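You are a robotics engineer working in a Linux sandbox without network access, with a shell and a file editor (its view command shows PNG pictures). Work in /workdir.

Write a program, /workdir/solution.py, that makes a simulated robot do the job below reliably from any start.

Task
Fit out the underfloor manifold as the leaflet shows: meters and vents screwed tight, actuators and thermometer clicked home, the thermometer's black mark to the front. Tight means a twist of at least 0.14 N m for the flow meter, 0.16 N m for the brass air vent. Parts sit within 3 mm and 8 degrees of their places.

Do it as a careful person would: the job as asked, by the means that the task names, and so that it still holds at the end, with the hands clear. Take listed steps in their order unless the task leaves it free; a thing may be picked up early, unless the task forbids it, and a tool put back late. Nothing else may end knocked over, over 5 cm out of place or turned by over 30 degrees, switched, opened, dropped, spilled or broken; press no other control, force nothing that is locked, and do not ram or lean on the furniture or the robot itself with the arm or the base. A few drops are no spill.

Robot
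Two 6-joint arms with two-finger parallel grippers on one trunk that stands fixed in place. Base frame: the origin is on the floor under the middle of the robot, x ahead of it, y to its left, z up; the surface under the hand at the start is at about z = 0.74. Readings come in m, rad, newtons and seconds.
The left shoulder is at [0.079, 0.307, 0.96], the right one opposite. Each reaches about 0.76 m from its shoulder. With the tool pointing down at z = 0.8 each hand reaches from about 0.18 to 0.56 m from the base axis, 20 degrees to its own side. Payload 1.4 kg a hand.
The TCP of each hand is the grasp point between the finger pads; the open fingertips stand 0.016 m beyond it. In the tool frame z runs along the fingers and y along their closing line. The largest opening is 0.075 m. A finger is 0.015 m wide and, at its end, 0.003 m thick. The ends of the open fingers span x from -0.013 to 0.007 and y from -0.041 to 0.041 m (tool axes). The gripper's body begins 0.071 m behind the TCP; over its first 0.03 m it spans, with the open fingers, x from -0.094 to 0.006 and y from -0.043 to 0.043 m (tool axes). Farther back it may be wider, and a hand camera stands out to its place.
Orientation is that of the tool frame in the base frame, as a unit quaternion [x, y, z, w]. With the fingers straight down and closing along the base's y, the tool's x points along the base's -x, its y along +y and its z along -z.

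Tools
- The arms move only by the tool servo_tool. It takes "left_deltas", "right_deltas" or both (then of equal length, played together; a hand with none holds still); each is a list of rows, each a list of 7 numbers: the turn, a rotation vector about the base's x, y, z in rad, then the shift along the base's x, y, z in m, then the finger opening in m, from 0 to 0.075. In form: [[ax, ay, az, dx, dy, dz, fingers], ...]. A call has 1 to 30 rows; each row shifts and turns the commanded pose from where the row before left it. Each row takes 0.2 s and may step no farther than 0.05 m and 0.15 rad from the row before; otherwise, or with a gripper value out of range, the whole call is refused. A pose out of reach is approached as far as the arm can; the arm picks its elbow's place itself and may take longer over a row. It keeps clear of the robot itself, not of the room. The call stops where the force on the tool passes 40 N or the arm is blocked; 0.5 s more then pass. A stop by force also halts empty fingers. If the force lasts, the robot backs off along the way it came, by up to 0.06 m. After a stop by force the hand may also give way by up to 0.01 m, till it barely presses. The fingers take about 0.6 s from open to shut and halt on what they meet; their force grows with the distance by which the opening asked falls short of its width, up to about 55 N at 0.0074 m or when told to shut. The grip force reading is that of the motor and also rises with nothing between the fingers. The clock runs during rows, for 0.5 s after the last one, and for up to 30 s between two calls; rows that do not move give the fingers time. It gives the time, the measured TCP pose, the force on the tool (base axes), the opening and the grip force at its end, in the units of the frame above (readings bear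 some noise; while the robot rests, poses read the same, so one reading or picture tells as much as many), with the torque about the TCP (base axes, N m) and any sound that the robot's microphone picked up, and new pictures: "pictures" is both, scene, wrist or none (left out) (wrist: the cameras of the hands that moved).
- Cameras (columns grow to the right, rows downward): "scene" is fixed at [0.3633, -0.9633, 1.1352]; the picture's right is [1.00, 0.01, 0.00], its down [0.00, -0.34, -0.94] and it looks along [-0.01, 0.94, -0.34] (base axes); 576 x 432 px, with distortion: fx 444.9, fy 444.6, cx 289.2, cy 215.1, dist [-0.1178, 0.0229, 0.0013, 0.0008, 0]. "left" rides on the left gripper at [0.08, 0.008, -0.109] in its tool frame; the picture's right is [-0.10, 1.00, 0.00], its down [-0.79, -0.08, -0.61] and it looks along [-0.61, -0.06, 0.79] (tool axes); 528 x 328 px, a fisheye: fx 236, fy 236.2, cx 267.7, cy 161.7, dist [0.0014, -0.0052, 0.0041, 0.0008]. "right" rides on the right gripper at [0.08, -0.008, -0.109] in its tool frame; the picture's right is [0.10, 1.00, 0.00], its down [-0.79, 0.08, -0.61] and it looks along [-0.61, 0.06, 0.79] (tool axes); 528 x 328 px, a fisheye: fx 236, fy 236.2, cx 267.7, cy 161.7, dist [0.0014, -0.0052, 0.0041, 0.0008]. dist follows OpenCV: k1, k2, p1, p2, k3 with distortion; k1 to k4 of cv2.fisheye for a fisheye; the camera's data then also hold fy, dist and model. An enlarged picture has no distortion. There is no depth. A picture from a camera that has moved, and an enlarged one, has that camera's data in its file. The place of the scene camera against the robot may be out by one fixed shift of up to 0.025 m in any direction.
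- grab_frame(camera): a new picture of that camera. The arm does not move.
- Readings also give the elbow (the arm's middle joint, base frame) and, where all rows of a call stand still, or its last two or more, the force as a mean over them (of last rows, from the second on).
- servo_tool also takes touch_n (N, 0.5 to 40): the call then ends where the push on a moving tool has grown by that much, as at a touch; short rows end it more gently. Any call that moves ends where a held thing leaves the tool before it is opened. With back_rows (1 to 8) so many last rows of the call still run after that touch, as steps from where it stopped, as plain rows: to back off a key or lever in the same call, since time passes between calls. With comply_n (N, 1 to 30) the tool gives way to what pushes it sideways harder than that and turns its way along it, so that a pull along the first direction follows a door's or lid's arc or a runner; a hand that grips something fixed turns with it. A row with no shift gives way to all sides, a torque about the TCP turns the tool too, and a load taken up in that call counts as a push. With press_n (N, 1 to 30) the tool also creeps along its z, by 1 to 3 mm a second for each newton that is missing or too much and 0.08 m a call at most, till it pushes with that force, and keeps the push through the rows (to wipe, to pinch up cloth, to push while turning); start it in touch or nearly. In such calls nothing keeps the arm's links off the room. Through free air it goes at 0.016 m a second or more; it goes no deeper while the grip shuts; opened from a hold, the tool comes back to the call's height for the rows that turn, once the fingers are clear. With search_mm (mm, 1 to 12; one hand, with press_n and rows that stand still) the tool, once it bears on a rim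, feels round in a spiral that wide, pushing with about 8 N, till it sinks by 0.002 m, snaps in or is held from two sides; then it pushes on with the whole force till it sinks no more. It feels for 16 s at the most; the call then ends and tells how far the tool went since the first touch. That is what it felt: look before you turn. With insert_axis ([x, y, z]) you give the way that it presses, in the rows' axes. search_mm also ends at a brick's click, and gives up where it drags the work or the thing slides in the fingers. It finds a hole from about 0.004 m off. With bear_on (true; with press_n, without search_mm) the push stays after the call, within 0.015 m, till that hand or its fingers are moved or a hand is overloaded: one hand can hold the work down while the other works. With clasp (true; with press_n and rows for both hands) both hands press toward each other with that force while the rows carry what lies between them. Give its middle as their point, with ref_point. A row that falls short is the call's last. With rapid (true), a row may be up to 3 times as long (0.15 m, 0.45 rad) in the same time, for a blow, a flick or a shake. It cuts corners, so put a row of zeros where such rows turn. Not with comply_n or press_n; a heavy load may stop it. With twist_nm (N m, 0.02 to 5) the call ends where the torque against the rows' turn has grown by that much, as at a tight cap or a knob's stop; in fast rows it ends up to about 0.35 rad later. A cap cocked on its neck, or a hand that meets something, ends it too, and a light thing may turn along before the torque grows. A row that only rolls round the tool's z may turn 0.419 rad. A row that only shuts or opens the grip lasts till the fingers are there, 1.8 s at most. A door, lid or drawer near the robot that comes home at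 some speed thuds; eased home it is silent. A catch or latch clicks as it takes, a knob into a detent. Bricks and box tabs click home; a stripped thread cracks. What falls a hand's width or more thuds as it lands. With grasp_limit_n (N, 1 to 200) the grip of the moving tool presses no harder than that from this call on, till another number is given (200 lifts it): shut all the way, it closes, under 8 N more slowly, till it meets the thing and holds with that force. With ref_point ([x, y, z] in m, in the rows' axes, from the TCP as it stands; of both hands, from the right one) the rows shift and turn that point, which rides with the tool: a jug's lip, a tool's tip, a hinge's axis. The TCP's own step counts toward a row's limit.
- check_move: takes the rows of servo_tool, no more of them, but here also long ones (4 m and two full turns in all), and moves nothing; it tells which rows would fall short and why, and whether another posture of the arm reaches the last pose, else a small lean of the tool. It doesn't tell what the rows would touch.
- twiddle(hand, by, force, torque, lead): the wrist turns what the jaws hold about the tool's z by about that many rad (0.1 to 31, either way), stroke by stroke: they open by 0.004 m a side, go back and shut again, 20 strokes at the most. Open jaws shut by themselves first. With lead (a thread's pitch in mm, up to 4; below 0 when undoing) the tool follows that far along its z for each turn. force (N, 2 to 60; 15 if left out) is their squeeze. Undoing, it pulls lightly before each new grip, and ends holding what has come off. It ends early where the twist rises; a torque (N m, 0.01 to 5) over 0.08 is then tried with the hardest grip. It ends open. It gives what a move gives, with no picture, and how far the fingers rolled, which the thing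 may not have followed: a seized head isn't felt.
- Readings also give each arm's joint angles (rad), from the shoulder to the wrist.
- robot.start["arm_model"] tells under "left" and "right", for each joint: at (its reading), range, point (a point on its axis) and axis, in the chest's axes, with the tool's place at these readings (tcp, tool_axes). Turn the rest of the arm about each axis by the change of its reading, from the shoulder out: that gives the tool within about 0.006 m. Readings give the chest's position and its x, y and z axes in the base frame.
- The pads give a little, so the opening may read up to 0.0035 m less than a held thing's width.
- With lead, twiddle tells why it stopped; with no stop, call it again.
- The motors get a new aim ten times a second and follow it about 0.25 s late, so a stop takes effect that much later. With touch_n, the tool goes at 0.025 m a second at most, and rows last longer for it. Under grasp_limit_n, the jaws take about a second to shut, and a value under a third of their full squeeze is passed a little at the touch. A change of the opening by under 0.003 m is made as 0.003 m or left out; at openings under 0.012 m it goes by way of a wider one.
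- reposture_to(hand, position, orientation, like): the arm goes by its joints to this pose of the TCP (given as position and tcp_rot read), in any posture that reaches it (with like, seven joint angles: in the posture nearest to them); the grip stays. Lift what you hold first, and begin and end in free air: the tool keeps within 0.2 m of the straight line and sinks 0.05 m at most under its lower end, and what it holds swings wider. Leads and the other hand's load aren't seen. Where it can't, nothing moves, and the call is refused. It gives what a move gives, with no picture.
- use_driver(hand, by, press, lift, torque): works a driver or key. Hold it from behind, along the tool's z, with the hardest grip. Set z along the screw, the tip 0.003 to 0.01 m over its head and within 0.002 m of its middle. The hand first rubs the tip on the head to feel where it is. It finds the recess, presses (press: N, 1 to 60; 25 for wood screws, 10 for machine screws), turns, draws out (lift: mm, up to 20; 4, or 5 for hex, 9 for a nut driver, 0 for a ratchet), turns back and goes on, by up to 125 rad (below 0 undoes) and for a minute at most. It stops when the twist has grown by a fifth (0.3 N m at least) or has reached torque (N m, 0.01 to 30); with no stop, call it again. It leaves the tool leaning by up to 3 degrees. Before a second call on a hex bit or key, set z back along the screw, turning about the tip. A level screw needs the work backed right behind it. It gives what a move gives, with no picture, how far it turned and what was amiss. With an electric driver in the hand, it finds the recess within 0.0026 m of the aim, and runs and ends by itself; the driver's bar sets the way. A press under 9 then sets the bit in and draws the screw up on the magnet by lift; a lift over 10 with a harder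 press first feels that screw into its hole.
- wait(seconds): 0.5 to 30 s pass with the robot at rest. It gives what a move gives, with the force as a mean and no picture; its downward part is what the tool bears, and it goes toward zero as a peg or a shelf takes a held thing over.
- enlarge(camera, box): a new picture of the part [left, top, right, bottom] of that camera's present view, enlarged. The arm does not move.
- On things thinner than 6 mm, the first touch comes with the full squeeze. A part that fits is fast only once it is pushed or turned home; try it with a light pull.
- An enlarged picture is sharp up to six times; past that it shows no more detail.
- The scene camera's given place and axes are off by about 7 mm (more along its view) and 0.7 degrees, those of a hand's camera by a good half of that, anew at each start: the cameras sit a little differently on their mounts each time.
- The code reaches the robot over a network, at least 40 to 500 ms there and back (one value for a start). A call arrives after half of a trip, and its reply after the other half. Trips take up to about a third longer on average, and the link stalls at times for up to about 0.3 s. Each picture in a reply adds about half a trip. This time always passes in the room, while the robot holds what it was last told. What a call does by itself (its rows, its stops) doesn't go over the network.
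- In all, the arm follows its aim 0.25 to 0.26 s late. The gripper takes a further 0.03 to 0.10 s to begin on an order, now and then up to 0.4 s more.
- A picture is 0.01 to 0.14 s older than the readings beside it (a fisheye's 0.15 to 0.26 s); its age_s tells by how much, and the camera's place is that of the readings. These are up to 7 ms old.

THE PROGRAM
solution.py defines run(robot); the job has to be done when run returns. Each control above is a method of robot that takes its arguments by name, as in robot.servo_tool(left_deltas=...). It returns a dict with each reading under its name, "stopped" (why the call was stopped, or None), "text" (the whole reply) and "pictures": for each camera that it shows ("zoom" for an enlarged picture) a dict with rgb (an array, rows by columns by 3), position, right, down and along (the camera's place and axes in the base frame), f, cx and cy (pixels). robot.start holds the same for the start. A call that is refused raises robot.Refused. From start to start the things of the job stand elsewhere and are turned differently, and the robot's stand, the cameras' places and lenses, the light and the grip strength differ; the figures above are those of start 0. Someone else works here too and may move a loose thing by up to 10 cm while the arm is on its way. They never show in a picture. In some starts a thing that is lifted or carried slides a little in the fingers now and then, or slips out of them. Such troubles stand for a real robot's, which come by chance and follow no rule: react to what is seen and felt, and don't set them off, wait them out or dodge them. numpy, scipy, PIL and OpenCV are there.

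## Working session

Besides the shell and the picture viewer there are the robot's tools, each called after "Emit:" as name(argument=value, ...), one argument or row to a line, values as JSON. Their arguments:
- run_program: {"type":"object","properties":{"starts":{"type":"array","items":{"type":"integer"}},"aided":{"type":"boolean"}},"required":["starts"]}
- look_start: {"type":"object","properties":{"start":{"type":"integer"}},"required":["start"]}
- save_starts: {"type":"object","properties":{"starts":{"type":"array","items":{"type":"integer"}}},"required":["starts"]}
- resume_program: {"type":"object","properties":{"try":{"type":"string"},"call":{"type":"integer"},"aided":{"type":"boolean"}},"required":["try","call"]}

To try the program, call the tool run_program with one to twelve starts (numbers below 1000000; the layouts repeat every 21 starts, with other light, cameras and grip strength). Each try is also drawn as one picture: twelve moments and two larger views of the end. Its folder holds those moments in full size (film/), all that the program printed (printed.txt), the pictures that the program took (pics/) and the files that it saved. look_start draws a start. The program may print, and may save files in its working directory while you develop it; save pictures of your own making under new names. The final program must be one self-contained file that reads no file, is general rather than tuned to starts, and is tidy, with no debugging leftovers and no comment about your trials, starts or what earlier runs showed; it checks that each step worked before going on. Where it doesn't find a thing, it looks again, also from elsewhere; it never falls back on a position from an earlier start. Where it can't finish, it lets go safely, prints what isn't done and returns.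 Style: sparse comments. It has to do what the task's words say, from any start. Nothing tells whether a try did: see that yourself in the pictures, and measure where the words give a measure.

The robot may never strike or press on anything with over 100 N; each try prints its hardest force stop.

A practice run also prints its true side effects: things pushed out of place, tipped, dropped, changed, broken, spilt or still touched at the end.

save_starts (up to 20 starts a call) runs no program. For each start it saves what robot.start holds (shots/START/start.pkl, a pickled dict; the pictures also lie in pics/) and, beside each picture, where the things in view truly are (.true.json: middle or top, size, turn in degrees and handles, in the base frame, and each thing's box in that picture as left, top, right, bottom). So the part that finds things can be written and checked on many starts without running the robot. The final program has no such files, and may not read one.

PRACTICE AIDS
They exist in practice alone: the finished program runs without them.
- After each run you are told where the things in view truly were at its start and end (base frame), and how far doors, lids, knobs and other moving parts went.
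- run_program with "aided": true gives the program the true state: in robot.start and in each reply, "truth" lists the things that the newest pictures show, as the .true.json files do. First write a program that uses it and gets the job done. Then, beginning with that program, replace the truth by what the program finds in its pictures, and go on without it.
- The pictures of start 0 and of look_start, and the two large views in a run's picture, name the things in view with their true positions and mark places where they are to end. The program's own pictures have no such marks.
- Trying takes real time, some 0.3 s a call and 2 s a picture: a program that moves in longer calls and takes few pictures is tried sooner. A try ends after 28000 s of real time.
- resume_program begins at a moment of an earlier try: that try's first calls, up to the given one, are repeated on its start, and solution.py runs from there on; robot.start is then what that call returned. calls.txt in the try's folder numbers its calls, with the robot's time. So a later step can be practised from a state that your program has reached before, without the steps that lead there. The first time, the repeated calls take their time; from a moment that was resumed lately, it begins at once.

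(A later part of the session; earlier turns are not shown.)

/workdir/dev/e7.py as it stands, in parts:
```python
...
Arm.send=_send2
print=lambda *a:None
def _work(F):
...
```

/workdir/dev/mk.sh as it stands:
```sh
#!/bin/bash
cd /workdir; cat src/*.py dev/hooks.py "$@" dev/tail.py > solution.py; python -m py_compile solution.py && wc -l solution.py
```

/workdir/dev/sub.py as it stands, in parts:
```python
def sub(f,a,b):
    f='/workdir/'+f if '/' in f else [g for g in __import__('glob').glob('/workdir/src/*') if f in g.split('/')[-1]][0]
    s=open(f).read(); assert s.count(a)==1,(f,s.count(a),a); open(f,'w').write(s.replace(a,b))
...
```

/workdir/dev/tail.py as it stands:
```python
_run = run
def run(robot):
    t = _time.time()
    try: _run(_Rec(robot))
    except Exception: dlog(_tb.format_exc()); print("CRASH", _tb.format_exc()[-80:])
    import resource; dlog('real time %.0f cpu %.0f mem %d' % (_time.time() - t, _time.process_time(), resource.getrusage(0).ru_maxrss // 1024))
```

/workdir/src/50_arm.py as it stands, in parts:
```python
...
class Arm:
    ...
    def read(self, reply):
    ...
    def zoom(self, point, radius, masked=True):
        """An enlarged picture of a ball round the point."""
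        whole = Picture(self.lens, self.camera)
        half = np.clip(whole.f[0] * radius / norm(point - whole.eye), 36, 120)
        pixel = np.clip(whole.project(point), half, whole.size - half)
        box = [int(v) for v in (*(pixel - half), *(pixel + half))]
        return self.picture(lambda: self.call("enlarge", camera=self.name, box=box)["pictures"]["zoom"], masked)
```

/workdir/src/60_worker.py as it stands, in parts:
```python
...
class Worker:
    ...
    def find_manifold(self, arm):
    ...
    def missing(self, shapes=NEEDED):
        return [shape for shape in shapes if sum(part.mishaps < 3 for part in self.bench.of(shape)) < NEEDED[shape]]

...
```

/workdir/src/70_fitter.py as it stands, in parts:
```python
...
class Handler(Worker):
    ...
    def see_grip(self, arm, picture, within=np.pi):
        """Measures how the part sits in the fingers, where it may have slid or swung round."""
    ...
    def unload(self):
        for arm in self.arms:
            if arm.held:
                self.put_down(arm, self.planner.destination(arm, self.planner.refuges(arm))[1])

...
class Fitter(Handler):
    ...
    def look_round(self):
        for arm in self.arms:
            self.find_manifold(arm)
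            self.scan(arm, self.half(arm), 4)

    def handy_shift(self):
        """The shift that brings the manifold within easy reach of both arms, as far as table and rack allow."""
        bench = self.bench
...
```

```bash
cd /workdir && cat src/65_planner.py src/50_arm.py src/45_bench.py
```

```text
# ---------------------------------------------------------------- choosing grips and routes

SPINS = pose(R=about(Z, np.arange(24) * 15 * DEG))
PLAY = 14 * MM
TURN_STEP = 8 * DEG


def pinching(point, R):
    return pose(point - R @ PINCH, R)


def grips(part):
    """Pairs of the width between the fingers and the tool's poses in the part's frame."""
    shape, leans = part.shape, np.arange(-180, 180, 7.5) * DEG
    R, deeper = attitude(0, leans), np.clip(shape.radius - 13 * MM, 0, 6 * MM) * np.sin(leans) ** 4
    holds = np.vstack([pinching(Z * height + R[..., 2] * deeper[:, None], R) for height in shape.holds])
    found = [(2 * shape.radius, np.vstack(SPINS[:, None] @ holds) if part.keyed else holds)]
    if shape is ACTUATOR:
        R = about(X, np.array([-90, 90]) * DEG)
        found.append((shape.height, pinching(shape.middle + R @ Z * 4 * MM, R)))
    return found


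def likenesses(shape, poses):
    """The poses in which a round part looks the same as in the given ones."""
    turns = SPINS
    if shape in (COLLAR, RING) and poses[0, 2, 2] < 0.5:
        turns = np.r_[SPINS, swung(SPINS, np.pi * X, shape.middle)]
    return (poses[:, None] @ turns).reshape(-1, 4, 4)


@dataclass(eq=False)
class Place:
    """The poses in which a part may be left somewhere, and how far it has to move straight up to come free."""
    poses: np.ndarray
    lift: float = 10 * MM
    snug: bool = False
    risk: np.ndarray = 0.0
    departure: "Place" = None
    remaining: float = 0.0


class Planner:
    REGRIP = 4

    def __init__(self, bench, arms):
        self.bench, self.arms = bench, arms

    def awkwardness(self, arm, tools, gap, lift=0, part=None, focus=None):
        """A cost for each tool pose, infinite where it is out of reach or too near to something."""
        flat, costs, cloud = tools.reshape(-1, 4, 4), np.full(tools.shape[:-2], np.inf), hand_cloud(gap)
        index = np.flatnonzero((flat[:, 2, 2] < -0.2) & (np.abs(flat[:, 2, 1]) < 0.45))
        if len(index):
            joints, room = arm.calibration.joints(arm, flat[index])
            room = np.minimum(room, arm.room(shifted(flat[index], Z * lift)))
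            index, joints, room = (values[room > 2 * MM] for values in (index, joints, room))
        if not len(index):
            return costs
        poses = flat[index]
        clear = np.minimum(*(self.bench.clearance(shifted(poses, Z * up), cloud, [part], 0.015) for up in (0, 0.025)))
        cost = (np.interp(room / MM, (2, 6, 15), (5, 1, 0)) + np.interp(clear / MM, (1.5, 4, 8, 15), (6, 1.5, 0.5, 0))
                + 100 * self.bench.trespass(poses, cloud) + 8 * poses[:, 2, 1] ** 2 + 0.15 * norm(joints[:, 4:]) ** 2
                + (poses[:, 2, 0] + 0.25) ** 2)
        if focus is not None:
            eyes = carry(poses, arm.mount[:3, 3]) + Z * lift
            cost += 1.5 * np.any([body.hides(eyes, focus, 0) for body in self.bench.bodies if body is not part], 0)
        costs.flat[index] = np.where(clear > 1.5 * MM, cost, np.inf)
        return costs

    def effort(self, arm, tools, gap, part, place):
        """At a snug place the camera has to see the part's foot, so the hand must not lean over it."""
        costs = self.awkwardness(arm, tools, gap, place.lift, part, place.poses[0, :3, 3] + Z * place.lift)
        return costs + place.snug * np.interp(tools[..., 2, 0], (-0.1, 0.1, 0.4), (0, 2, 60)) + np.c_[place.risk]

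    def options(self, arm, part, place):
        """For each grip on the part at this place: the least cost, the tool's pose that has it, and the width."""
        found = []
        for width, holds in grips(part):
            tools = place.poses[:, None] @ holds
            costs = self.effort(arm, tools, width + PLAY, part, place)
            found.append((costs.min(0), tools[costs.argmin(0), np.arange(len(holds))], np.full(len(holds), width)))
        return [np.concatenate(column) for column in zip(*found)]

    def costs(self, part, place):
        return np.array([self.options(arm, part, place)[0] for arm in self.arms])

    def source(self, part):
        poses = part.pose[None]
        return Place(poses if part.keyed else likenesses(part.shape, poses), (25 if part.holder else 10) * MM, bool(part.holder))

    def spots(self, part, shunned=()):
        """A few free spots on the table, handy for one arm or for both."""
        bench, found = self.bench, []
        cells = bench.CELLS[::3, ::3].reshape(-1, 3)
        cells = cells[bench.inland(cells) > 0.055]
        room = np.min([bench.elbow_room(cells, [part])] + [body.distance(cells, 1) - 0.025 for body in shunned], 0)
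        ease = np.minimum(room, 0.09) + 0.5 * np.minimum(bench.inland(cells), 0.1) - 0.03 * norm(cells - part.middle)
        strains = [np.abs(norm((cells - arm.base)[:, :2]) - 0.33).clip(0.03) for arm in self.arms]
        for strain in 2 * strains + [np.maximum(*strains)]:
            merit = np.where(room > 0.04, ease - 0.3 * strain, -np.inf)
            if np.isfinite(merit).any():
                found.append(cells[np.argmax(merit)])
                room[norm(cells - found[-1]) < 0.06] = 0
        return found

    def stands(self, part, spots):
        """Places to stand the part up. One that lay may be let go a little tilted, and then rocks upright."""
        poses = SPINS
        if not part.upright:
            tilted = SPINS @ part.shape.resting(20 * DEG, 0)
            poses = np.r_[SPINS, tilted, tilted @ SPINS[12]]
        risk = 0 if part.shape in (COLLAR, RING, ACTUATOR) else 15
        return [Place(shifted(poses, spot), risk=risk + 25 * (1 - poses[:, 2, 2]), departure=Place(shifted(SPINS, spot))) for spot in spots]

    def stopovers(self, part):
        shape, spots = part.shape, self.spots(part)
        stops = self.stands(part, spots)
        if not part.upright:
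            for spot, yaw in itertools.product(sorted(spots, key=lambda s: norm(s - part.middle))[:2], np.arange(0, 360, 45) * DEG):
                lying, toppling = (Place(likenesses(shape, shifted(shape.resting(tilt, yaw), spot)[None])) for tilt in (shape.tilts[1], 108 * DEG))
                stops.append(lying if part.pose[2, 2] > -0.7 else replace(toppling, departure=lying))
        return stops

    def refuges(self, arm):
        """Places for the held part, the last of them just over the table however it sits in the fingers."""
        tools = pose(R=attitude(*grid(np.arange(0, 360, 30) * DEG, np.arange(-10, 45, 5) * DEG).T))
        tools[:, 2, 3] = 2.5 * MM - carry(tools, arm.cloud)[..., 2].min(1)
        poses = tools @ arm.grip
        return ([replace(stop, remaining=20) for stop in self.stopovers(arm.held)]
                + [Place(shifted(poses, spot), risk=-8 * poses[:, 2, 2], remaining=55) for spot in self.spots(arm.held)])

    def route(self, part, goals):
        """The arm to pick the part up, the further cost for each grip, and the places where it may go next."""
        start, places = self.costs(part, self.source(part)), list(goals)
        onward = np.min([self.costs(part, goal) for goal in goals] + [np.inf + start], 0)
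        if (start + onward).min() > start.min() + onward.min() + self.REGRIP + 1 or np.isinf(onward.min()):
            stops = self.stopovers(part)
            arrive = [self.costs(part, stop) for stop in stops]
            depart = [self.costs(part, stop.departure) if stop.departure else costs for stop, costs in zip(stops, arrive)]
            for stop, arriving, departing in 3 * list(zip(stops, arrive, depart)):
                stop.remaining = self.REGRIP + (departing + onward).min()
                onward = np.minimum(onward, arriving + stop.remaining)
            places += stops
        if np.isinf(start + onward).all():
            raise Trouble(f"there is no way to get at the {part.shape.name}")
        which = (start + onward).min(1).argmin()
        return self.arms[which], onward[which], places

    def destination(self, arm, places):
        """The best of the places for the part as it is held, and the tool's pose there."""
        choices = []
        for place in places:
            tools = place.poses @ inv(arm.grip)
            costs = place.remaining + self.effort(arm, tools[:, None], arm.gap + 0.6 * PLAY, arm.held, place)
            choices.append((costs.min(), place, tools[costs.argmin()]))
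        cost, place, tool = min(choices, key=lambda choice: choice[0], default=(np.inf, None, None))
        if np.isinf(cost):
            raise Trouble(f"the {arm.held.shape.name} sits awkwardly in the fingers")
        return place, tool

    def rake(self, part):
        """The arm and the tool's poses that drag a far part to where it is easier to grip, if that is worth it.

        With the hand rolled on its side, the camera no longer keeps it from leaning far out.
        """
        bench, source = self.bench, self.source(part)
        best = self.costs(part, source).min() - 1.5, None, None
        for arm in self.arms:
            out = (part.middle - arm.base) * (1, 1, 0)
            if part.holder or best[0] < 0 or norm(out) < 0.6:
                continue
            drags = -np.outer(np.arange(0, 0.17, 0.01), unit(out))
            tips = [*part.middle[:2], part.bounds(0)[1][2] - 9 * MM] + unit(out) * (part.shape.size + 6 * MM) + drags
            costs = [self.costs(part, replace(source, poses=shifted(source.poses, drag))).min() for drag in drags]
            costs = np.convolve(np.r_[30, np.minimum(costs, 30), 30], (0.2, 0.6, 0.2), "valid") + 5 * norm(drags)
            for roll in (-90 * DEG, 90 * DEG):
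                R = attitude(heading(out), np.arange(20, 64) * DEG) @ about(Z, roll)
                tools = pose(tips[:, None] - R @ TIP, R)
                reached = arm.room(tools) > 4 * MM
                tools = tools[np.arange(len(tips)), reached.argmax(1)]
                clear = np.minimum.accumulate(bench.clearance(tools, hand_cloud(0), [part]) * reached.any(1))
                total = costs + np.interp(clear / MM, (3, 4, 12), (99, 2, 0))
                if total.min() < min(best[0], 25):
                    best = total.min(), arm, tools[:total.argmin() + 1]
        return best[1:]

    def way_out(self, arm):
        """The level shift after which the held part can be lifted without catching under anything."""
        shifts = np.vstack([circle(radius, 12) for radius in np.arange(0, 0.05, 0.01)])[11:]
        steps = [(0.5, 6)] + [(1, up) for up in range(6, 80, 12)]
        clear = [self.bench.clearance(shifted(arm.tool, share * shifts + up * MM * Z), arm.cloud, [arm.held], 4 * MM) for share, up in steps]
        return shifts[np.argmax(np.min(clear, 0) - 0.1 * norm(shifts))]

    def stroke(self, part):
        """The arm and the tool's poses for the longest clockwise turn of an upright part."""
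        point, best = carry(part.pose, Z * part.shape.holds[0]), (3, None, None)
        for arm, lean in itertools.product(self.arms, np.arange(0, 50, 5) * DEG):
            tools = pinching(point, attitude(heading(point - arm.base) - span(120 * DEG, TURN_STEP), lean))
            clear = self.bench.clearance(tools, hand_cloud(2 * part.shape.radius + PLAY), [part, self.bench.manifold])
            free = (arm.room(tools) > 7 * MM) & (arm.room(shifted(tools, 0.04 * Z)) > 4 * MM) & (clear > 6 * MM)
            free &= self.bench.clearance(tools, PALM_CLOUD, [part]) > 6 * MM
            free &= self.bench.trespass(tools, arm.cloud) < 5 * MM
            bounds = np.flatnonzero(np.diff(np.r_[False, free, False]))
            for first, last in bounds.reshape(-1, 2):
                if last - first - 5 * lean > best[0]:
                    best = last - first - 5 * lean, arm, tools[first:last]
        if not best[1]:
            raise Trouble(f"there is no room to turn the {part.shape.name}")
        return best[1:]

    def handle(self, point, gap, shift=np.zeros(3), part=None):
        """The arm and the tool's pose for taking hold at a point and shifting it, best along the fingers."""
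        tools = pinching(point, attitude(*grid(np.arange(0, 360, 15) * DEG, np.arange(0, 55, 5) * DEG).T))
        costs = np.array([self.awkwardness(arm, tools, gap, 0.03, part)
                          + np.interp(arm.room(shifted(tools, shift)), (0, 0.02), (20, 0)) for arm in self.arms])
        which, best = np.unravel_index(np.argmin(costs - 3 * np.abs(tools[:, :3, 2] @ unit(shift))), costs.shape)
        return self.arms[which], tools[best]


# ---------------------------------------------------------------- one arm

class Trouble(Exception):
    """A step did not go as planned."""


class Arm:
    """Moves and looks in true coordinates, as far as the calibration knows them."""

    LASH = np.array([0.0006, 0, 0, 0, 0.0013, 0.0012])
    WIDE, GAP_SCALE = 0.075, 1.043

    def __init__(self, robot, name, calibration):
        self.robot, self.name, self.calibration = robot, name, calibration
        self.side = 1 if name == "left" else -1
        self.base = np.array([0.06, 0.3 * self.side, 0.96])
        self.lash, self.q, self.opening = np.zeros(6), None, self.WIDE
        self.held, self.grip, self.clicks = None, None, 0
        self.read(robot.start)
        self.aim = self.reading
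        self.lens = robot.start["pictures"][name]
        self.mount = inv(self.reading) @ camera_pose(self.lens)
        self.cast = colour_cast(self.lens, self.reading, self.gap)

    def call(self, name, **arguments):
        try:
            reply = getattr(self.robot, name)(**arguments)
        except self.robot.Refused as refusal:
            raise Trouble(f"the robot refused: {refusal}")
        self.clicks += bool(re.search("heard:.*(snap|click)", reply["text"]))
        return reply

    def read(self, reply):
        angles = reply[self.name + "_joint angles"]
        q = np.array([-self.side * angles[0], angles[1], angles[3], angles[4],
                      self.side * (angles[5] - np.pi / 2), -self.side * angles[6]])
        if self.q is not None:
            change = np.where(np.abs(q - self.q) > 0.0015, q - self.q, 0)
            self.lash = np.clip(self.lash - change, -self.LASH, self.LASH)
            self.calibration.forget_play(self.name, change)
        self.q, self.reply = q, reply
        self.reading = pose(reply[self.name + "_position"], forward(self.base, q)[0][:3, :3])
        self.gap = reply[self.name + "_finger_gap"] * self.GAP_SCALE
        mean = self.name + "_mean force"
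        self.force = np.array(reply[mean if mean in reply["text"] else self.name + "_contact_force"])
        self.torque = np.array(reply[self.name + "_torque"])
        self.locate()

    def locate(self):
        self.tool = self.calibration.error(self) @ self.reading
        if self.held:
            self.held.pose = self.tool @ self.grip

    @property
    def camera(self):
        return self.tool @ self.calibration.mount(self)

    def as_read(self, targets):
        return forward(self.base, self.calibration.joints(self, targets)[0])[0]

    def room(self, targets):
        return self.calibration.joints(self, targets)[1]

    def aloft(self, T, height, spare=4 * MM):
        """The nearest pose in reach that is over T at this height or more, leaning out and drawn in as needed."""
        out = unit((T[:3, 3] - self.base) * (1, 1, 0))
        lean, pull = grid(np.linspace(0, 1.1, 20) ** 2, np.linspace(0, 0.55, 16) ** 2).T
        poses = pose([*T[:2, 3], max(height, T[2, 3])] - np.outer(pull, out), about(np.cross(out, Z), lean) @ T[:3, :3])
        return poses[np.argmin(lean + 8 * pull + 10 * (self.room(poses) < spare))]

    def sweep(self, corners):
        """Poses along the way through the corners that is straight for the joints, slower toward its ends."""
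        q = inverse(self.base, np.array(corners))[0]
        poses = forward(self.base, np.vstack([np.linspace(a, b, 60) for a, b in zip(q, q[1:])]))[0]
        turns = norm(unrot(poses[1:, :3, :3] @ poses[:-1, :3, :3].swapaxes(1, 2)))
        rows = np.cumsum(np.maximum(norm(np.diff(poses[:, :3, 3], axis=0)) / 0.036, turns / 0.13))
        count = int(rows[-1]) + 2
        speeds = np.minimum(1, 0.5 * np.minimum(np.arange(1, count + 1), np.arange(count, 0, -1)))
        return poses[1:][np.searchsorted(rows, np.cumsum(speeds) / speeds.sum() * rows[-1] - 1e-9)]

    def send(self, rows, **options):
        for first in range(0, len(rows), 30):
            chunk = [[*map(float, row), float(self.opening)] for row in rows[first:first + 30]]
            self.read(self.call("servo_tool", **{self.name + "_deltas": chunk}, **options))
            for row in chunk:
                self.aim = nudged(self.aim, np.array(row[:6]))
            halted = self.reply["stopped"] or "out of reach" in self.reply["text"]
            if halted:
                self.aim = self.reading
            if self.held and self.gap < 5 * MM:
                raise Trouble(f"the {self.held.shape.name} slipped out of the fingers")
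            if halted:
                return False
        return True

    def follow(self, targets, rest=0, **options):
        rows, aim = [], self.aim
        for target in self.as_read(np.array(targets)):
            for step in line(aim, target, 0.048, 0.148):
                rows.append(twist_between(aim, step))
                aim = step
        return self.send(rows + [np.zeros(6)] * rest, **options)

    @property
    def goal(self):
        return self.calibration.error(self) @ self.aim

    def move(self, target, step=0.02, **options):
        return self.follow(line(self.goal, target, step), **options)

    def feel(self, target, step, lead=6 * MM, way=-Z, until=lambda: False):
        """Goes along `way` to the target in even steps, steering by where the tool or the foot of its load really is.

        It gives up where the command has run ahead of the tool by `lead`, and returns the distance that is left.
        """
        point = self.grip[:3, 3] if self.held else PINCH
        for _ in range(50):
            off, turn = carry(target, point) - carry(self.tool, point), twist_between(self.tool, target)[:3]
            left = off @ way
            if left < 0.15 * step or (self.aim - self.reading)[:3, 3] @ way > lead or until():
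                break
            turn *= 0.6 * max(0, 1 - 0.7 * DEG / (norm(turn) + 1e-9))
            shift = 0.6 * (off - left * way) + way * min(left + 0.1 * step, step) - np.cross(turn, self.tool[:3, :3] @ point)
            if not self.send([np.r_[turn, shift] / 2] * 2):
                break
        return (carry(target, point) - carry(self.tool, point)) @ way

    def set_gap(self, opening, **options):
        self.opening = float(np.clip(opening, 0, self.WIDE))
        self.send([np.zeros(6)] * 2, **options)

    def grasp(self, width, force):
        opening = self.opening
        self.set_gap(0, grasp_limit_n=force)
        if abs(self.gap - width) > 3.5 * MM:
            self.set_gap(opening)
            raise Trouble("the fingers did not close on the part as expected")

    def hold(self, part):
        """Notes the part as held, squared up between the fingers."""
        grip = inv(self.tool) @ part.pose
        endwise = abs(grip[1, 2]) > 0.7
        grip = swung(grip, np.cross(grip[:3, 2], unit(grip[:3, 2] * (Y if endwise else 1 - Y))), PINCH)
        if part.shape in (COLLAR, RING) and grip[:3, 2] @ attitude(0, 25 * DEG)[2] < 0:
            grip = grip @ swung(np.eye(4), np.pi * X, part.shape.middle)
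        if not endwise and part.shape is not THERMOMETER:
            grip[:3, 0], grip[:3, 1] = np.cross(Y, grip[:3, 2]), Y
        self.held, self.grip, part.holder = part, shifted(grip, -Y * carry(grip, part.shape.middle)), self
        self.locate()

    def release(self, play=8 * MM):
        if self.held:
            self.held.holder, self.held = None, None
        self.set_gap((self.gap + play) / self.GAP_SCALE)

    def relax(self):
        """Takes the command back to where the tool is, so that it no longer presses."""
        self.send([twist_between(self.aim, self.reading) / 3] * 3)

    def rise(self, height):
        """Lifts the tool to this height, leaning no more than its reach requires."""
        start = self.goal
        if start[2, 3] < height:
            self.follow([self.aloft(start, z, 2 * MM) for z in np.linspace(start[2, 3], height, int((height - start[2, 3]) / 0.012) + 2)[1:]])

    @property
    def cloud(self):
        hand = hand_cloud(max(self.gap, self.opening * self.GAP_SCALE))
        return np.r_[hand, carry(self.grip, self.held.shape.edges[::3, :3])] if self.held else hand

    @property
    def berth(self):
        turned = about(Z, self.side * 60 * DEG)
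        return pose(self.base + turned @ (0.3, 0, 0.07), turned @ attitude(0, 15 * DEG))

    def lookouts(self):
        swing, out, up, lean, turn = grid(np.arange(-70, 50, 19) * DEG * self.side, np.arange(0.22, 0.6, 0.08), (0.03, 0.13),
                                          np.arange(0, 50, 15) * DEG, span(50, 50) * DEG).T
        poses = pose(self.base + np.c_[out * np.cos(swing), out * np.sin(swing), up], attitude(swing + turn, lean))
        return poses[(self.room(poses) > 0.012) & (poses[:, 0, 3] > 0.24)]

    def picture(self, take, masked=True):
        """Pictures are older than their readings, so one taken while the arm still creeps is taken again."""
        for _ in range(3):
            data, before = take(), self.reading
            self.reading = camera_pose(data) @ inv(self.mount)
            creep = twist_between(before, self.reading)
            if norm(creep[3:]) < 0.25 * MM and norm(creep[:3]) < 0.1 * DEG:
                break
        self.calibration.forget_play(self.name, np.full(6, 0.02))
        self.locate()
        picture = Picture(data, self.camera, self.cast)
        if masked:
            picture.mask_hand(self.tool, self.gap, 0.6 * MM + 2 * self.calibration.finger_doubt(self))
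        return picture

    def restate(self, picture):
        picture.camera, picture.jaws = self.camera, (inv(self.tool), picture.jaws[1])

    def look(self):
        return self.picture(lambda: self.call("grab_frame", camera=self.name)["pictures"][self.name])

    def zoom(self, point, radius, masked=True):
        """An enlarged picture of a ball round the point."""
        whole = Picture(self.lens, self.camera)
        half = np.clip(whole.f[0] * radius / norm(point - whole.eye), 36, 120)
        pixel = np.clip(whole.project(point), half, whole.size - half)
        box = [int(v) for v in (*(pixel - half), *(pixel + half))]
        return self.picture(lambda: self.call("enlarge", camera=self.name, box=box)["pictures"]["zoom"], masked)


# ---------------------------------------------------------------- what stands on the table

class Bench:
    CELL = 0.005
    CELLS = np.stack(np.meshgrid(np.arange(0.1, 0.9, CELL), span(0.72, CELL), TABLE, indexing="ij"), -1)[:, :, 0]

    def __init__(self):
        self.manifold, self.rack, self.parts = None, None, []
        self.may_lie = {ACTUATOR, METER, VENT, THERMOMETER}
        self.stand = Body(STAND, np.eye(4))
        self.bare = np.zeros(self.CELLS.shape[:2], bool)
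        self.depths = np.zeros(self.bare.shape)

    @property
    def bodies(self):
        return [body for body in (self.manifold, self.rack, self.stand, *self.parts) if body]

    def of(self, shape):
        return [part for part in self.parts if part.shape is shape]

    @property
    def loose(self):
        return [part for part in self.parts if not part.holder]

    def assembly(self, holder):
        """The holder as one body with the parts that sit fast in it, and all other bodies."""
        load = [p for p in self.parts if p.holder is holder and p.shape not in (COLLAR, RING)]
        shape = holder.shape.laden([(p.shape, p.offset[:3, 3]) for p in load])
        return Body(shape, holder.pose), [body for body in self.bodies if body is not holder and body not in load]

    def move(self, holder, where):
        holder.pose = where
        for part in self.parts:
            if part.holder is holder:
                part.pose = where @ part.offset

    def floor(self, points):
        """The points moved up or down onto the table, the manifold's plate or the rack."""
        points = points * (1, 1, 0) + TABLE * Z
        for body, height in ((self.manifold, 18 * MM), (self.rack, 20 * MM)):
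            if body:
                points[body.covers(points), 2] += height
        return points

    def lay(self, part, eye, tilt=None):
        """The pose of a part seen from eye, put to rest along the line of sight."""
        axis, shape = part.pose[:3, 2], part.shape
        tilt = tilt or np.arccos(np.clip(axis[2], -1, 1))
        rest = shape.resting(0 if tilt < 15 * DEG else tilt, heading(axis))
        turned = swung(part.pose, np.cross(axis, rest[:3, 2]), part.middle)
        height = self.floor(part.middle[None])[0, 2] + carry(rest, shape.middle)[2]
        sight = part.middle - eye
        return shifted(turned, sight * (height - part.middle[2]) / sight[2])

    def chart(self, picture):
        """Notes where the picture shows table top. The rest is off the table or taken by unknown things."""
        def depth(mask):
            return cv2.distanceTransform(mask.astype(np.uint8), cv2.DIST_L2, 5) * self.CELL

        cells = self.CELLS
        wood = (picture.at(picture.tint("wood"), picture.project(cells)) > 0) & (norm(cells - picture.eye) < 0.65)
        self.bare |= depth(depth(wood) < 0.012) < 0.012
        for body in filter(None, (self.manifold, self.rack)):
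            self.bare |= body.covers(cells)
        top = depth(depth(~self.bare) < 0.045) > 0.045
        self.depths = depth(top) - depth(~top)

    def inland(self, points):
        """How far the points lie within the known table top."""
        index = np.clip(np.rint((points - self.CELLS[0, 0])[..., :2] / self.CELL), 0, np.array(self.bare.shape) - 1).astype(int)
        return self.depths[index[..., 0], index[..., 1]]

    def trespass(self, poses, cloud):
        """How deep the cloud would be in the unknown things at the back, taken as slopes like the leaflet's."""
        points = carry(poses, cloud[::5])
        heights = TABLE + np.minimum(0.02 - 2 * self.inland(points), 0.3)
        return np.where(points[..., 0] > 0.52, heights - points[..., 2], 0).max(1).clip(0) / 2

    def elbow_room(self, points, ignore=()):
        """The level distance of points on the table from the nearest thing."""
        others = [body for body in self.bodies if body not in ignore]
        return np.min([body.distance(points + 0.012 * Z, 1) for body in others], 0)

    def clearance(self, poses, cloud, ignore=(), within=0.02):
        """The least distance of the cloud from all things at each of the poses; that from the table counts threefold."""
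        if len(poses) > 150:
            return np.concatenate([self.clearance(half, cloud, ignore, within) for half in np.array_split(poses, 2)])
        points = carry(poses, cloud)
        least = np.minimum(within, 3 * (points[..., 2].min(1) - TABLE))
        index, which = np.nonzero(points[..., 2] < TABLE + 0.17 + within)
        x, y, z = lower = points[index, which].T.copy()
        first, last = lower.min(1, initial=9), lower.max(1, initial=-9)
        for body in self.bodies:
            low, high = body.bounds(within)
            if body not in ignore and (low < last).all() and (high > first).all():
                near = (z < high[2]) & (x > low[0]) & (x < high[0]) & (y > low[1]) & (y < high[1])
                if near.any():
                    np.minimum.at(least, index[near], body.distance(np.c_[x[near], y[near], z[near]], within))
        return least
```

```bash
cd /workdir && cat src/20_shapes.py
```

```text
# ---------------------------------------------------------------- shapes (measures in mm)

class Shape:
    """Solids for hiding and collision, edges for fitting, and coloured surface points.

    tilts are the angles of its axis at which it can rest, holds the heights at which it can be gripped.
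    """

    def __init__(self, name, tint=None, tilts=(0,), holds=()):
        self.name, self.tint, self.tilts, self.holds = name, tint, np.array(tilts) * DEG, np.array(holds) * MM
        self.cylinders, self.boxes, self.barrels = np.zeros((0, 5)), np.zeros((0, 6)), np.zeros((0, 4))
        self.edges, self.skin, self.tints = np.zeros((0, 7)), np.zeros((0, 3)), np.zeros(0, str)
        self.middle, self.size = np.zeros(3), 0

    def ring(self, r, z, x=0, y=0, stripe=False, count=None):
        count = count or max(24, int(3 * r))
        a = np.arange(count) * 2 * np.pi / count
        out, along = np.c_[np.cos(a), np.sin(a), 0 * a], np.c_[-np.sin(a), np.cos(a), 0 * a]
        self.edges = np.r_[self.edges, np.c_[(r * out + (x, y, z)) * MM, along * r * a[1] * MM, 0 * a + stripe]]

    def outline(self, corners, step=8, closed=True):
        corners = np.array(corners, float)
        for a, b in zip(corners, np.roll(corners, -1, 0)[:None if closed else -1]):
            n = max(2, int(norm(b - a) / step))
            points = a + np.outer((np.arange(n) + 0.5) / n, b - a)
            self.edges = np.r_[self.edges, np.c_[points * MM, np.tile((b - a) / n * MM, (n, 1)), np.zeros(n)]]

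    def rectangle(self, x0, x1, y0, y1, z, step=8):
        self.outline([(x0, y0, z), (x1, y0, z), (x1, y1, z), (x0, y1, z)], step)

    def paint(self, tint, points):
        self.skin, self.tints = np.r_[self.skin, np.array(points) * MM], np.r_[self.tints, [tint] * len(points)]

    def paint_round(self, tint, r, z, x=0, y=0, count=12):
        a = np.arange(count) * 2 * np.pi / count
        self.paint(tint, np.c_[x + r * np.cos(a), y + r * np.sin(a), z + 0 * a])

    def cylinder(self, r, z0, z1, x=0, y=0, sides=0):
        self.cylinders = np.r_[self.cylinders, [np.array([x, y, z0, z1, r]) * MM]]
        for z in np.linspace(z0 + 1.2, z1 - 1.2, sides):
            self.barrels = np.r_[self.barrels, [np.array([x, y, z, r]) * MM]]

    def box(self, x0, x1, y0, y1, z0, z1):
        self.boxes = np.r_[self.boxes, [np.array([x0, y0, z0, x1, y1, z1]) * MM]]

    def laden(self, load):
        """A copy that takes in other shapes at their offsets."""
        s = copy.copy(self)
        for other, (x, y, z) in load:
            s.cylinders = np.r_[s.cylinders, other.cylinders + (x, y, z, z, 0)]
            s.barrels = np.r_[s.barrels, other.barrels + (x, y, z, 0)]
            s.edges = np.r_[s.edges, other.edges + (x, y, z, 0, 0, 0, 0)]
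            s.skin, s.tints = np.r_[s.skin, other.skin[::3] + (x, y, z)], np.r_[s.tints, other.tints[::3]]
        return s.finish()

    def finish(self):
        c = self.cylinders
        self.low = np.r_[self.boxes[:, :3], np.c_[c[:, :2] - c[:, 4:], c[:, 2]]].min(0)
        self.high = np.r_[self.boxes[:, 3:], np.c_[c[:, :2] + c[:, 4:], c[:, 3]]].max(0)
        self.middle, self.size = (self.low + self.high) / 2, norm(self.high - self.low) / 2
        self.radius, self.height = self.high[0], self.high[2]
        return self

    def resting(self, tilt, yaw):
        """Its pose on a floor at z = 0, its middle over the origin."""
        R, c = about(Z, yaw) @ about(Y, tilt), self.cylinders
        lowest = (c[:, 2:4] * np.cos(tilt) - c[:, 4:] * np.sin(tilt)).min() if tilt else 0
        return pose((*-(R @ self.middle)[:2], -lowest), R)

    def edges_from(self, eye):
        """Rows of point, tangent step and stripe flag, with the outlines of round sides as seen from eye."""
        b, rows = self.barrels, [self.edges]
        to_eye = eye[:2] - b[:, :2]
        for side in (1, -1):
            a = heading(to_eye) + side * np.arccos(np.minimum(1, b[:, 3] / norm(to_eye)))
            points = b[:, :3] + b[:, 3:] * np.c_[np.cos(a), np.sin(a), 0 * a]
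            rows.append(np.c_[points, np.tile([0, 0, 2 * MM, 0], (len(b), 1))])
        return np.vstack(rows)

    def hides(self, points, eye, grow):
        o, d = points[:, None], (eye - points)[:, None] + 1e-12
        a, b = (self.boxes[:, :3] - grow - o) / d, (self.boxes[:, 3:] + grow - o) / d
        hidden = (np.maximum(np.minimum(a, b).max(2), 0) < np.minimum(np.maximum(a, b).min(2), 1)).any(1)
        c = self.cylinders
        off = o[..., :2] - c[:, :2]
        square, mixed = (d[..., :2] ** 2).sum(2), (off * d[..., :2]).sum(2)
        root = np.sqrt(np.maximum(mixed ** 2 - square * ((off ** 2).sum(2) - (c[:, 4] + grow) ** 2), 0))
        a, b = (c[:, 2] - grow - o[..., 2]) / d[..., 2], (c[:, 3] + grow - o[..., 2]) / d[..., 2]
        enter = np.maximum(np.maximum((-mixed - root) / square, np.minimum(a, b)), 0)
        leave = np.minimum(np.minimum((-mixed + root) / square, np.maximum(a, b)), 1)
        return hidden | (enter < leave).any(1)

    def distance(self, points):
        best = np.full(len(points), np.inf)
        for b in self.boxes:
            over = np.maximum(b[:3] - points, points - b[3:])
            best = np.minimum(best, norm(np.maximum(over, 0)) + np.minimum(over.max(1), 0))
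        for x, y, z0, z1, r in self.cylinders:
            out, over = np.hypot(points[:, 0] - x, points[:, 1] - y) - r, np.maximum(z0 - points[:, 2], points[:, 2] - z1)
            best = np.minimum(best, np.hypot(np.maximum(out, 0), np.maximum(over, 0)) + np.minimum(np.maximum(out, over), 0))
        return best


LOOPS = (-82.5, -27.5, 27.5, 82.5)


def manifold_shape():
    s = Shape("manifold", "brown")

    def port(x, y, foot, top, r, bore):
        for radius, z in ((r - 0.2, top), (bore, top), (r - 0.35, foot + 0.5)):
            s.ring(radius, z, x, y, count=24)
        s.cylinder(r - 0.35, foot, top, x, y, sides=3)
        s.paint_round("brass", r - 2, top, x, y, 3)

    for x in LOOPS:
        port(x, 48, 100, 110, 12, 6.5)
        s.ring(10.4, 103.2, x, -48, count=24)
        s.cylinder(10.35, 84.5, 103.2, x, -48, sides=5)
        s.cylinder(16, 75, 84.5, x, -48)
        s.cylinder(1.5, 103, 106.5, x, -48)
        s.paint_round("brass", 6, 104, x, -48, 4)
        s.paint("white", [(x - 27.5, 48, 100), (x + 29, -48, 75)])
    port(-138, 48, 100, 120, 8, 3.4)
    s.box(-210, 210, -95, 95, 0, 17.9)
    s.rectangle(-210, 210, -95, 95, 18)
    s.rectangle(-85.2, 85.2, -89.9, -75.8, 18)
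    s.paint("white", [(x, -83, 18) for x in (-80, 20, 80)] + [(x, -48, 75) for x in (-150, -130, -110)])
    s.paint("brown", grid((-190, -160, 150, 170, 195), (-82, 0, 82), [18]))
    for x in (-115, 115):
        s.rectangle(x - 12, x + 12, -88, 88, 20.6)
    for y, top, tint in ((48, 100, "red"), (-48, 75, "blue")):
        port(146.1, y, top, top + 10, 14, 8.1)
        s.box(-203, 178, y - 17, y + 17, top - 34, top)
        s.box(-188, -178, y - 23, y + 23, top, top + 20)
        s.paint(tint, [(-182.5, y + dy, top + 20) for dy in (-12, 0, 12)])
        for x in (-115, 115):
            s.box(x - 11, x + 11, y - 19, y + 19, 20, top - 30)
        for x in LOOPS:
            s.cylinder(10, top - 52, top - 30, x, y)
    return s.finish()


def rack_shape():
    s = Shape("rack", "pine")
    s.box(-85, 85, -105, 105, 0, 20)
    s.rectangle(-85, 85, -105, 105, 20)
    s.paint("pine", grid((-72, -28, 30, 74), (-94, -45, 28, 94), [20]))
    return s.finish()


def meter_shape():
    s = Shape("flow meter", "brass", (0, 95), (20,))
    s.cylinder(6, 0, 8, sides=2)
    s.cylinder(11.73, 8, 23, sides=6)
    s.cylinder(7, 23, 62, sides=14)
    s.cylinder(4.2, 62, 66)
    for r, z in ((11.73, 8), (11.73, 23), (10.73, 24), (7, 24), (4.5, 66)):
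        s.ring(r, z)
    for k in range(5):
        s.ring(7.18, 32.35 + 7 * k, stripe=True)
    s.paint_round("brass", 12, 15)
    s.paint_round("brass", 9.5, 24)
    s.paint_round("white", 7.2, 43)
    s.paint_round("white", 7.2, 58)
    return s.finish()


def vent_shape():
    s = Shape("air vent", "brass", (0, 90), (39,))
    s.cylinder(7.5, 0, 8, sides=2)
    s.cylinder(10.5, 8, 18)
    s.cylinder(14.94, 18, 47.5, sides=12)
    s.cylinder(13, 47, 50.7)
    s.cylinder(5, 51, 59, sides=4)
    s.cylinder(4, 59, 60)
    for r, z in ((6, 0), (14.94, 18), (13.42, 50.95), (5, 50.95), (5, 59), (4.2, 60)):
        s.ring(r, z)
    for z in (22, 32, 42):
        s.paint_round("brass", 15, z)
    s.paint_round("grey", 2, 60, count=4)
    return s.finish()


def thermometer_shape():
    s = Shape("thermometer", "white", (180, 50, 90), (29, 23))
    s.cylinder(3, 0, 20, sides=6)
    s.cylinder(19.94, 20, 32.1, sides=5)
    s.cylinder(18.5, 32, 33)
    for r, z in ((19.94, 20), (19.94, 32.1), (18.88, 33)):
        s.ring(r, z)
    s.rectangle(-5, 5, -12.78, -8.5, 33.25, step=1)
    for r in (13.57, 16.6):
        s.outline([(r * np.cos(a), r * np.sin(a), 33.25) for a in np.linspace(-25, 205, 24) * DEG], closed=False)
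    s.paint_round("white", 6, 33)
    s.paint("red", [(15 * np.cos(a), 15 * np.sin(a), 33) for a in np.array([-10, 30, 70]) * DEG])
    s.paint("blue", [(-15 * np.cos(a), 15 * np.sin(a), 33) for a in np.array([-10, 30, 70]) * DEG])
    return s.finish()


def sleeve_shape(name, tint, r, bore, height):
    s = Shape(name, tint, (0, 90), (10.5, 13))
    s.cylinder(r, 0, height, sides=6)
    for z in (0.1, height - 0.1):
        s.ring(r, z)
        s.ring(bore, z)
    for radius, z in (((r + bore) / 2, 0), (r, height / 2), ((r + bore) / 2, height)):
        s.paint_round(tint, radius, z)
    return s.finish()


def actuator_shape():
    s = Shape("actuator", "white", (0, 93, 180), (22, 30))
    s.cylinder(20, 0, 40, sides=14)
    s.cylinder(17.5, 40, 44)
    s.cylinder(11, 44, 50)
    s.cylinder(10, 50, 51)
    for r, z in ((19.95, 0), (12.2, 0), (18, 44), (11, 46), (10.05, 51)):
        s.ring(r, z)
    s.ring(20.2, 12.5, stripe=True)
    for r, z in ((16, 0), (20, 5), (20, 22), (20, 35), (15, 45)):
        s.paint_round("white", r, z)
    s.paint_round("blue", 6, 51)
    s.paint_round("blue", 11, 48.5)
    return s.finish()


def block_shape(*sides):
    s = Shape("block")
    s.box(*sides)
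    return s.finish()


MANIFOLD, RACK = manifold_shape(), rack_shape()
STAND, BARS = block_shape(-100, 175, -440, 440, 790, 860), block_shape(-205, 180, -65, 65, 0, 110)
METER, VENT, THERMOMETER, ACTUATOR = meter_shape(), vent_shape(), thermometer_shape(), actuator_shape()
COLLAR = sleeve_shape("locking collar", "red", 13.15, 8.4, 18)
RING = sleeve_shape("adapter ring", "grey", 17.46, 11.1, 15)
RACK_HOLES = list(zip([METER] * 4 + [VENT] * 2 + [THERMOMETER], MM * np.array(
    [(-55, -75, 14), (-55, -15, 14), (0, -75, 14), (0, -15, 14), (58, -70, 14), (58, 0, 14), (-20, 65, 4)])))
NEEDED = {COLLAR: 4, ACTUATOR: 4, RING: 4, VENT: 2, METER: 4, THERMOMETER: 1}

# Sections of a finger along the tool's z: its back edge and its thickness.
FINGER = np.array([(16, -7, 3.2), (9, -14, 4.5), (2, -21, 5.8), (-6, -30, 7.3), (-14, -38, 10), (-23, -48, 14),
                   (-33, -61, 20), (-44, -100, 31), (-58, -100, 33)])


def sheet(a, b, c, d, step):
    """Points over the four-cornered patch between the lines ab and cd."""
    a, b, c, d = np.array([a, b, c, d], float)
    rows = int(max(norm(c - a), norm(d - b)) / step) + 2
    return np.vstack([np.linspace(p, q, int(norm(q - p) / step) + 2)
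                      for p, q in zip(np.linspace(a, c, rows), np.linspace(b, d, rows))])


def finger_cloud():
    sections = [[(6, 0, z), (6, thick, z), ((6 + back) / 2, thick, z), (back, thick if z < -20 else thick / 2, z), (back, 0, z)]
                for z, back, thick in FINGER]
    return np.unique(np.vstack([sheet(p[i - 1], p[i], q[i - 1], q[i], 7 if p[0][2] > -10 else 11).round(1)
                                for p, q in zip(sections, sections[1:]) for i in range(5)]), axis=0) * MM


def palm_cloud():
    angles = np.arange(12) * np.pi / 6
    motors = [(-44 + 33 * np.cos(a), 33 * np.sin(a), z) for a in angles for z in range(-100, -280, -22)]
    return np.vstack([grid(np.linspace(-94, 6, 9), span(48, 12), [-60]), grid((-94, -44, 6), span(48, 16), (-75, -90)),
                      motors, grid(range(0, 80, 10), (-10, 10), [-120]), grid((72, 90, 108), (-20, 0, 20), (-104, -140))]) * MM


FINGER_CLOUD, PALM_CLOUD = finger_cloud(), palm_cloud()
PINCH, TIP = np.array([(-1, 0, 9), (0, 0, 16)]) * MM


def hand_cloud(gap):
    finger = FINGER_CLOUD + (0, gap / 2, 0)
    return np.vstack([finger, finger * (1, -1, 1), PALM_CLOUD])


# A finger's outline as its camera sees it: outer edge, tip and inner edge.
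FINGER_OUTLINE = ([(2.8, 18.2, -34.6), (2.8, 7.8, -9.3), (2.8, 3.6, 14.5)], [(4.4, 0.4, 16), (4.4, 1.8, 16)],
                  [(-10.3, -0.27, 15), (-21.4, 0.05, 4.9), (-45.7, 2.2, -17.9)])


def fingertip_shape(gap):
    s = Shape("fingertips")
    for side, edge in itertools.product((1, -1), FINGER_OUTLINE):
        s.outline(np.add(edge, (0, gap / MM / 2, 0)) * (1, side, 1), step=0.3 if len(edge) == 2 else 1, closed=False)
    return s


class Body:
    def __init__(self, shape, where):
        self.shape, self.pose = shape, where
        self.holder, self.offset, self.mishaps = None, None, 0

    def attach(self, holder):
        self.holder, self.offset = holder, inv(holder.pose) @ self.pose

    @property
    def middle(self):
        return carry(self.pose, self.shape.middle)

    @property
    def upright(self):
        return self.pose[2, 2] > 0.9

    @property
    def keyed(self):
        return self.shape is THERMOMETER and self.upright

    def covers(self, points, margin=0):
        return (np.abs(carry(inv(self.pose), points)[..., :2]) < self.shape.high[:2] + margin).all(-1)

    def bounds(self, margin):
        half = np.abs(self.pose[:3, :3]) @ (self.shape.high - self.shape.middle) + margin
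        return self.middle - half, self.middle + half

    def hides(self, points, eye, grow):
        to_middle, rays = self.middle - eye, unit(points - eye)
        near = norm(np.cross(rays, to_middle)) < self.shape.size + 3 * MM
        hidden, local = np.zeros(len(points), bool), inv(self.pose)
        if near.any():
            hidden[near] = self.shape.hides(carry(local, points[near]), carry(local, eye), grow)
        return hidden

    def distance(self, points, within):
        """Distance of points from the body; beyond `within` it is only a lower bound."""
        local = carry(inv(self.pose), points)
        result = np.maximum(self.shape.low - local, local - self.shape.high).max(-1)
        near = result < within
        result[near] = self.shape.distance(local[near])
        return result
```

```bash
cd /workdir && python - <<'E'
exec(open('dev/sub.py').read())
sub('dev/e7.py',"print=lambda *a:None","print=lambda *a,**k: k and __import__('builtins').print(*a,**k)")
sub('src/70_fitter.py',"""            self.find_manifold(arm)
        if bench.manifold and self.missing():""","""            self.find_manifold(arm)
        if arm.held and not self.see_grip(arm, arm.zoom(arm.held.middle, 0.05)):
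            bench.may_lie.add(arm.held.shape)
            self.unload()
        if bench.manifold and self.missing():""")
E
cat dev/sub.py; cat dev/dry.py | head -80; cat dev/v.sh dev/r.sh
```

```text
def sub(f,a,b):
    f='/workdir/'+f if '/' in f else [g for g in __import__('glob').glob('/workdir/src/*') if f in g.split('/')[-1]][0]
    s=open(f).read(); assert s.count(a)==1,(f,s.count(a),a); open(f,'w').write(s.replace(a,b))
def cut(f,a,b,new):
    """replace from the start of a up to the start of b (None: end of file)"""
    f='/workdir/'+f if '/' in f else [g for g in __import__('glob').glob('/workdir/src/*') if f in g.split('/')[-1]][0]
    s=open(f).read(); assert s.count(a)==1,(f,s.count(a),a); i=s.index(a); j=len(s) if b is None else s.index(b,i+1); open(f,'w').write(s[:i]+new+s[j:])
exec(open('/workdir/dev/off.py').read())
class Dry:
    class Refused(Exception): pass
    def __init__(s,F): s.F=F;s.aim={a.name:a.aim for a in F.arms};s.t=0;s.width=0;s.turned=0;s.mode=None;s.start=F.arms[0].robot.start
    def servo_tool(s,**k):
        DBG['calls']+=1
        a=s.F.arms['left_deltas' in k];n=a.name;rows=np.array(k[n+'_deltas']);assert len(rows)<=30 and norm(rows[:,:3]).max()<=.15 and norm(rows[:,3:6]).max()<=.05,rows
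        for r in rows: s.aim[n]=nudged(s.aim[n],r[:6])
        s.t+=.2*len(rows)+.7;q,sp=inverse(a.base,s.aim[n]);g=rows[-1,6];r=dict(a.reply)
        if sp<0 or (q<JOINT_LOW).any() or (q>JOINT_HIGH).any(): dlog('* LIMIT',dg(q,0),mm(sp))
        if g==0 and s.mode=='screw': s.turned-=rows[:,2].sum()
        r.update({'time_s':s.t,'stopped':None,'text':'heard: snap' if s.mode=='press' else '',n+'_position':s.aim[n][:3,3],n+'_joint angles':[-a.side*q[0],q[1],0,q[2],q[3],a.side*q[4]+np.pi/2,-a.side*q[5]],
          n+'_finger_gap':g or s.width/1.043,n+'_torque':[0,0,.3 if s.turned>18 and g==0 else .03]});return r
    def pic(s,n):
        a=s.F.arms[n=='left'];C=s.aim[n]@a.mount;return dict(a.lens,position=C[:3,3],right=C[:3,0],down=C[:3,1],along=C[:3,2])
    def grab_frame(s,camera): DBG['calls']+=1;s.t+=.4;return dict(text='',pictures={camera:s.pic(camera)})
    def enlarge(s,camera,box): DBG['calls']+=1;s.t+=.4;return dict(text='',pictures=dict(zoom=s.pic(camera)))
search=fit=lambda body,*a,**k:Fit(body.pose,.7,200,np.zeros((6,6)),np.zeros(6))
tint_scores=lambda b,p,o,poses,g:np.ones(poses.shape[:-2])
suspects=lambda *a:[]
Bench.chart=lambda *a:None
def _mode(name):
    f=getattr(Fitter,name)
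    def g(s,seat):
        R=s.arms[0].robot;R.mode,R.turned=name,0
        try: return f(s,seat)
        finally: R.mode=None
    setattr(Fitter,name,g)
_mode('screw');_mode('press')
_g=Arm.grasp
Arm.grasp=lambda a,w,*f:(setattr(a.robot,'width',w),_g(a,w,*f))[1]
def dry(s,log='/tmp/dry.txt',edit=None):
    F=world(s);R=Dry(F);b=F.bench;rng=np.random.default_rng(s);DBG['log']=log;open(log,'w');DBG['calls']=0
    for sh in (ACTUATOR,COLLAR,RING):
        while len(b.of(sh))<4:
            p=np.array([rng.uniform(.35,.69),rng.uniform(-.4,-.15),TABLE])
            if b.elbow_room(p[None])[0]>.05: b.parts.append(Body(sh,shifted(sh.resting(93*DEG*(sh is ACTUATOR and rng.random()<.6),rng.uniform(0,7)),p)))
    for a in F.arms: a.robot=R
    if edit: edit(F)
    t=time.time();F.work();F.persist(F.withdraw)
    print(s,'done',sum(x.done for x in F.seats),'sim %.0f calls %d cpu %.0f'%(R.t,DBG['calls'],time.time()-t),{k:open(log).read().count(k) for k in('put_down','TROUBLE','LIMIT')});return F
if __name__=='__main__':
    for s in sys.argv[1:]: dry(int(s),'/tmp/dry%s.txt'%s)
#!/bin/bash
# v.sh RUN START [pattern] : short view of a dev log
cd /workdir; grep -E "${3:-\] \*|  ! |real time|Error}" runs/$1_start$2/dev.txt | sed 's/\.0\([],]\)/\1/g; s/, /,/g' | cut -c1-${4:-150}
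#!/bin/bash
# r.sh RUN START FROM TO [exclude] 
cd /workdir; awk -F'[][]' -v a=$3 -v b=$4 '/^\[/ && $2>=a && $2<=b' runs/$1_start$2/dev.txt | grep -Ev "${5:-zzzz}" | sed 's/\.0\([],]\)/\1/g; s/, /,/g; s/  */ /g' | cut -c1-${6:-130}
```

```bash
cd /workdir && dev/mk.sh dev/trace.py dev/e7.py
```

```text
2284 solution.py
```

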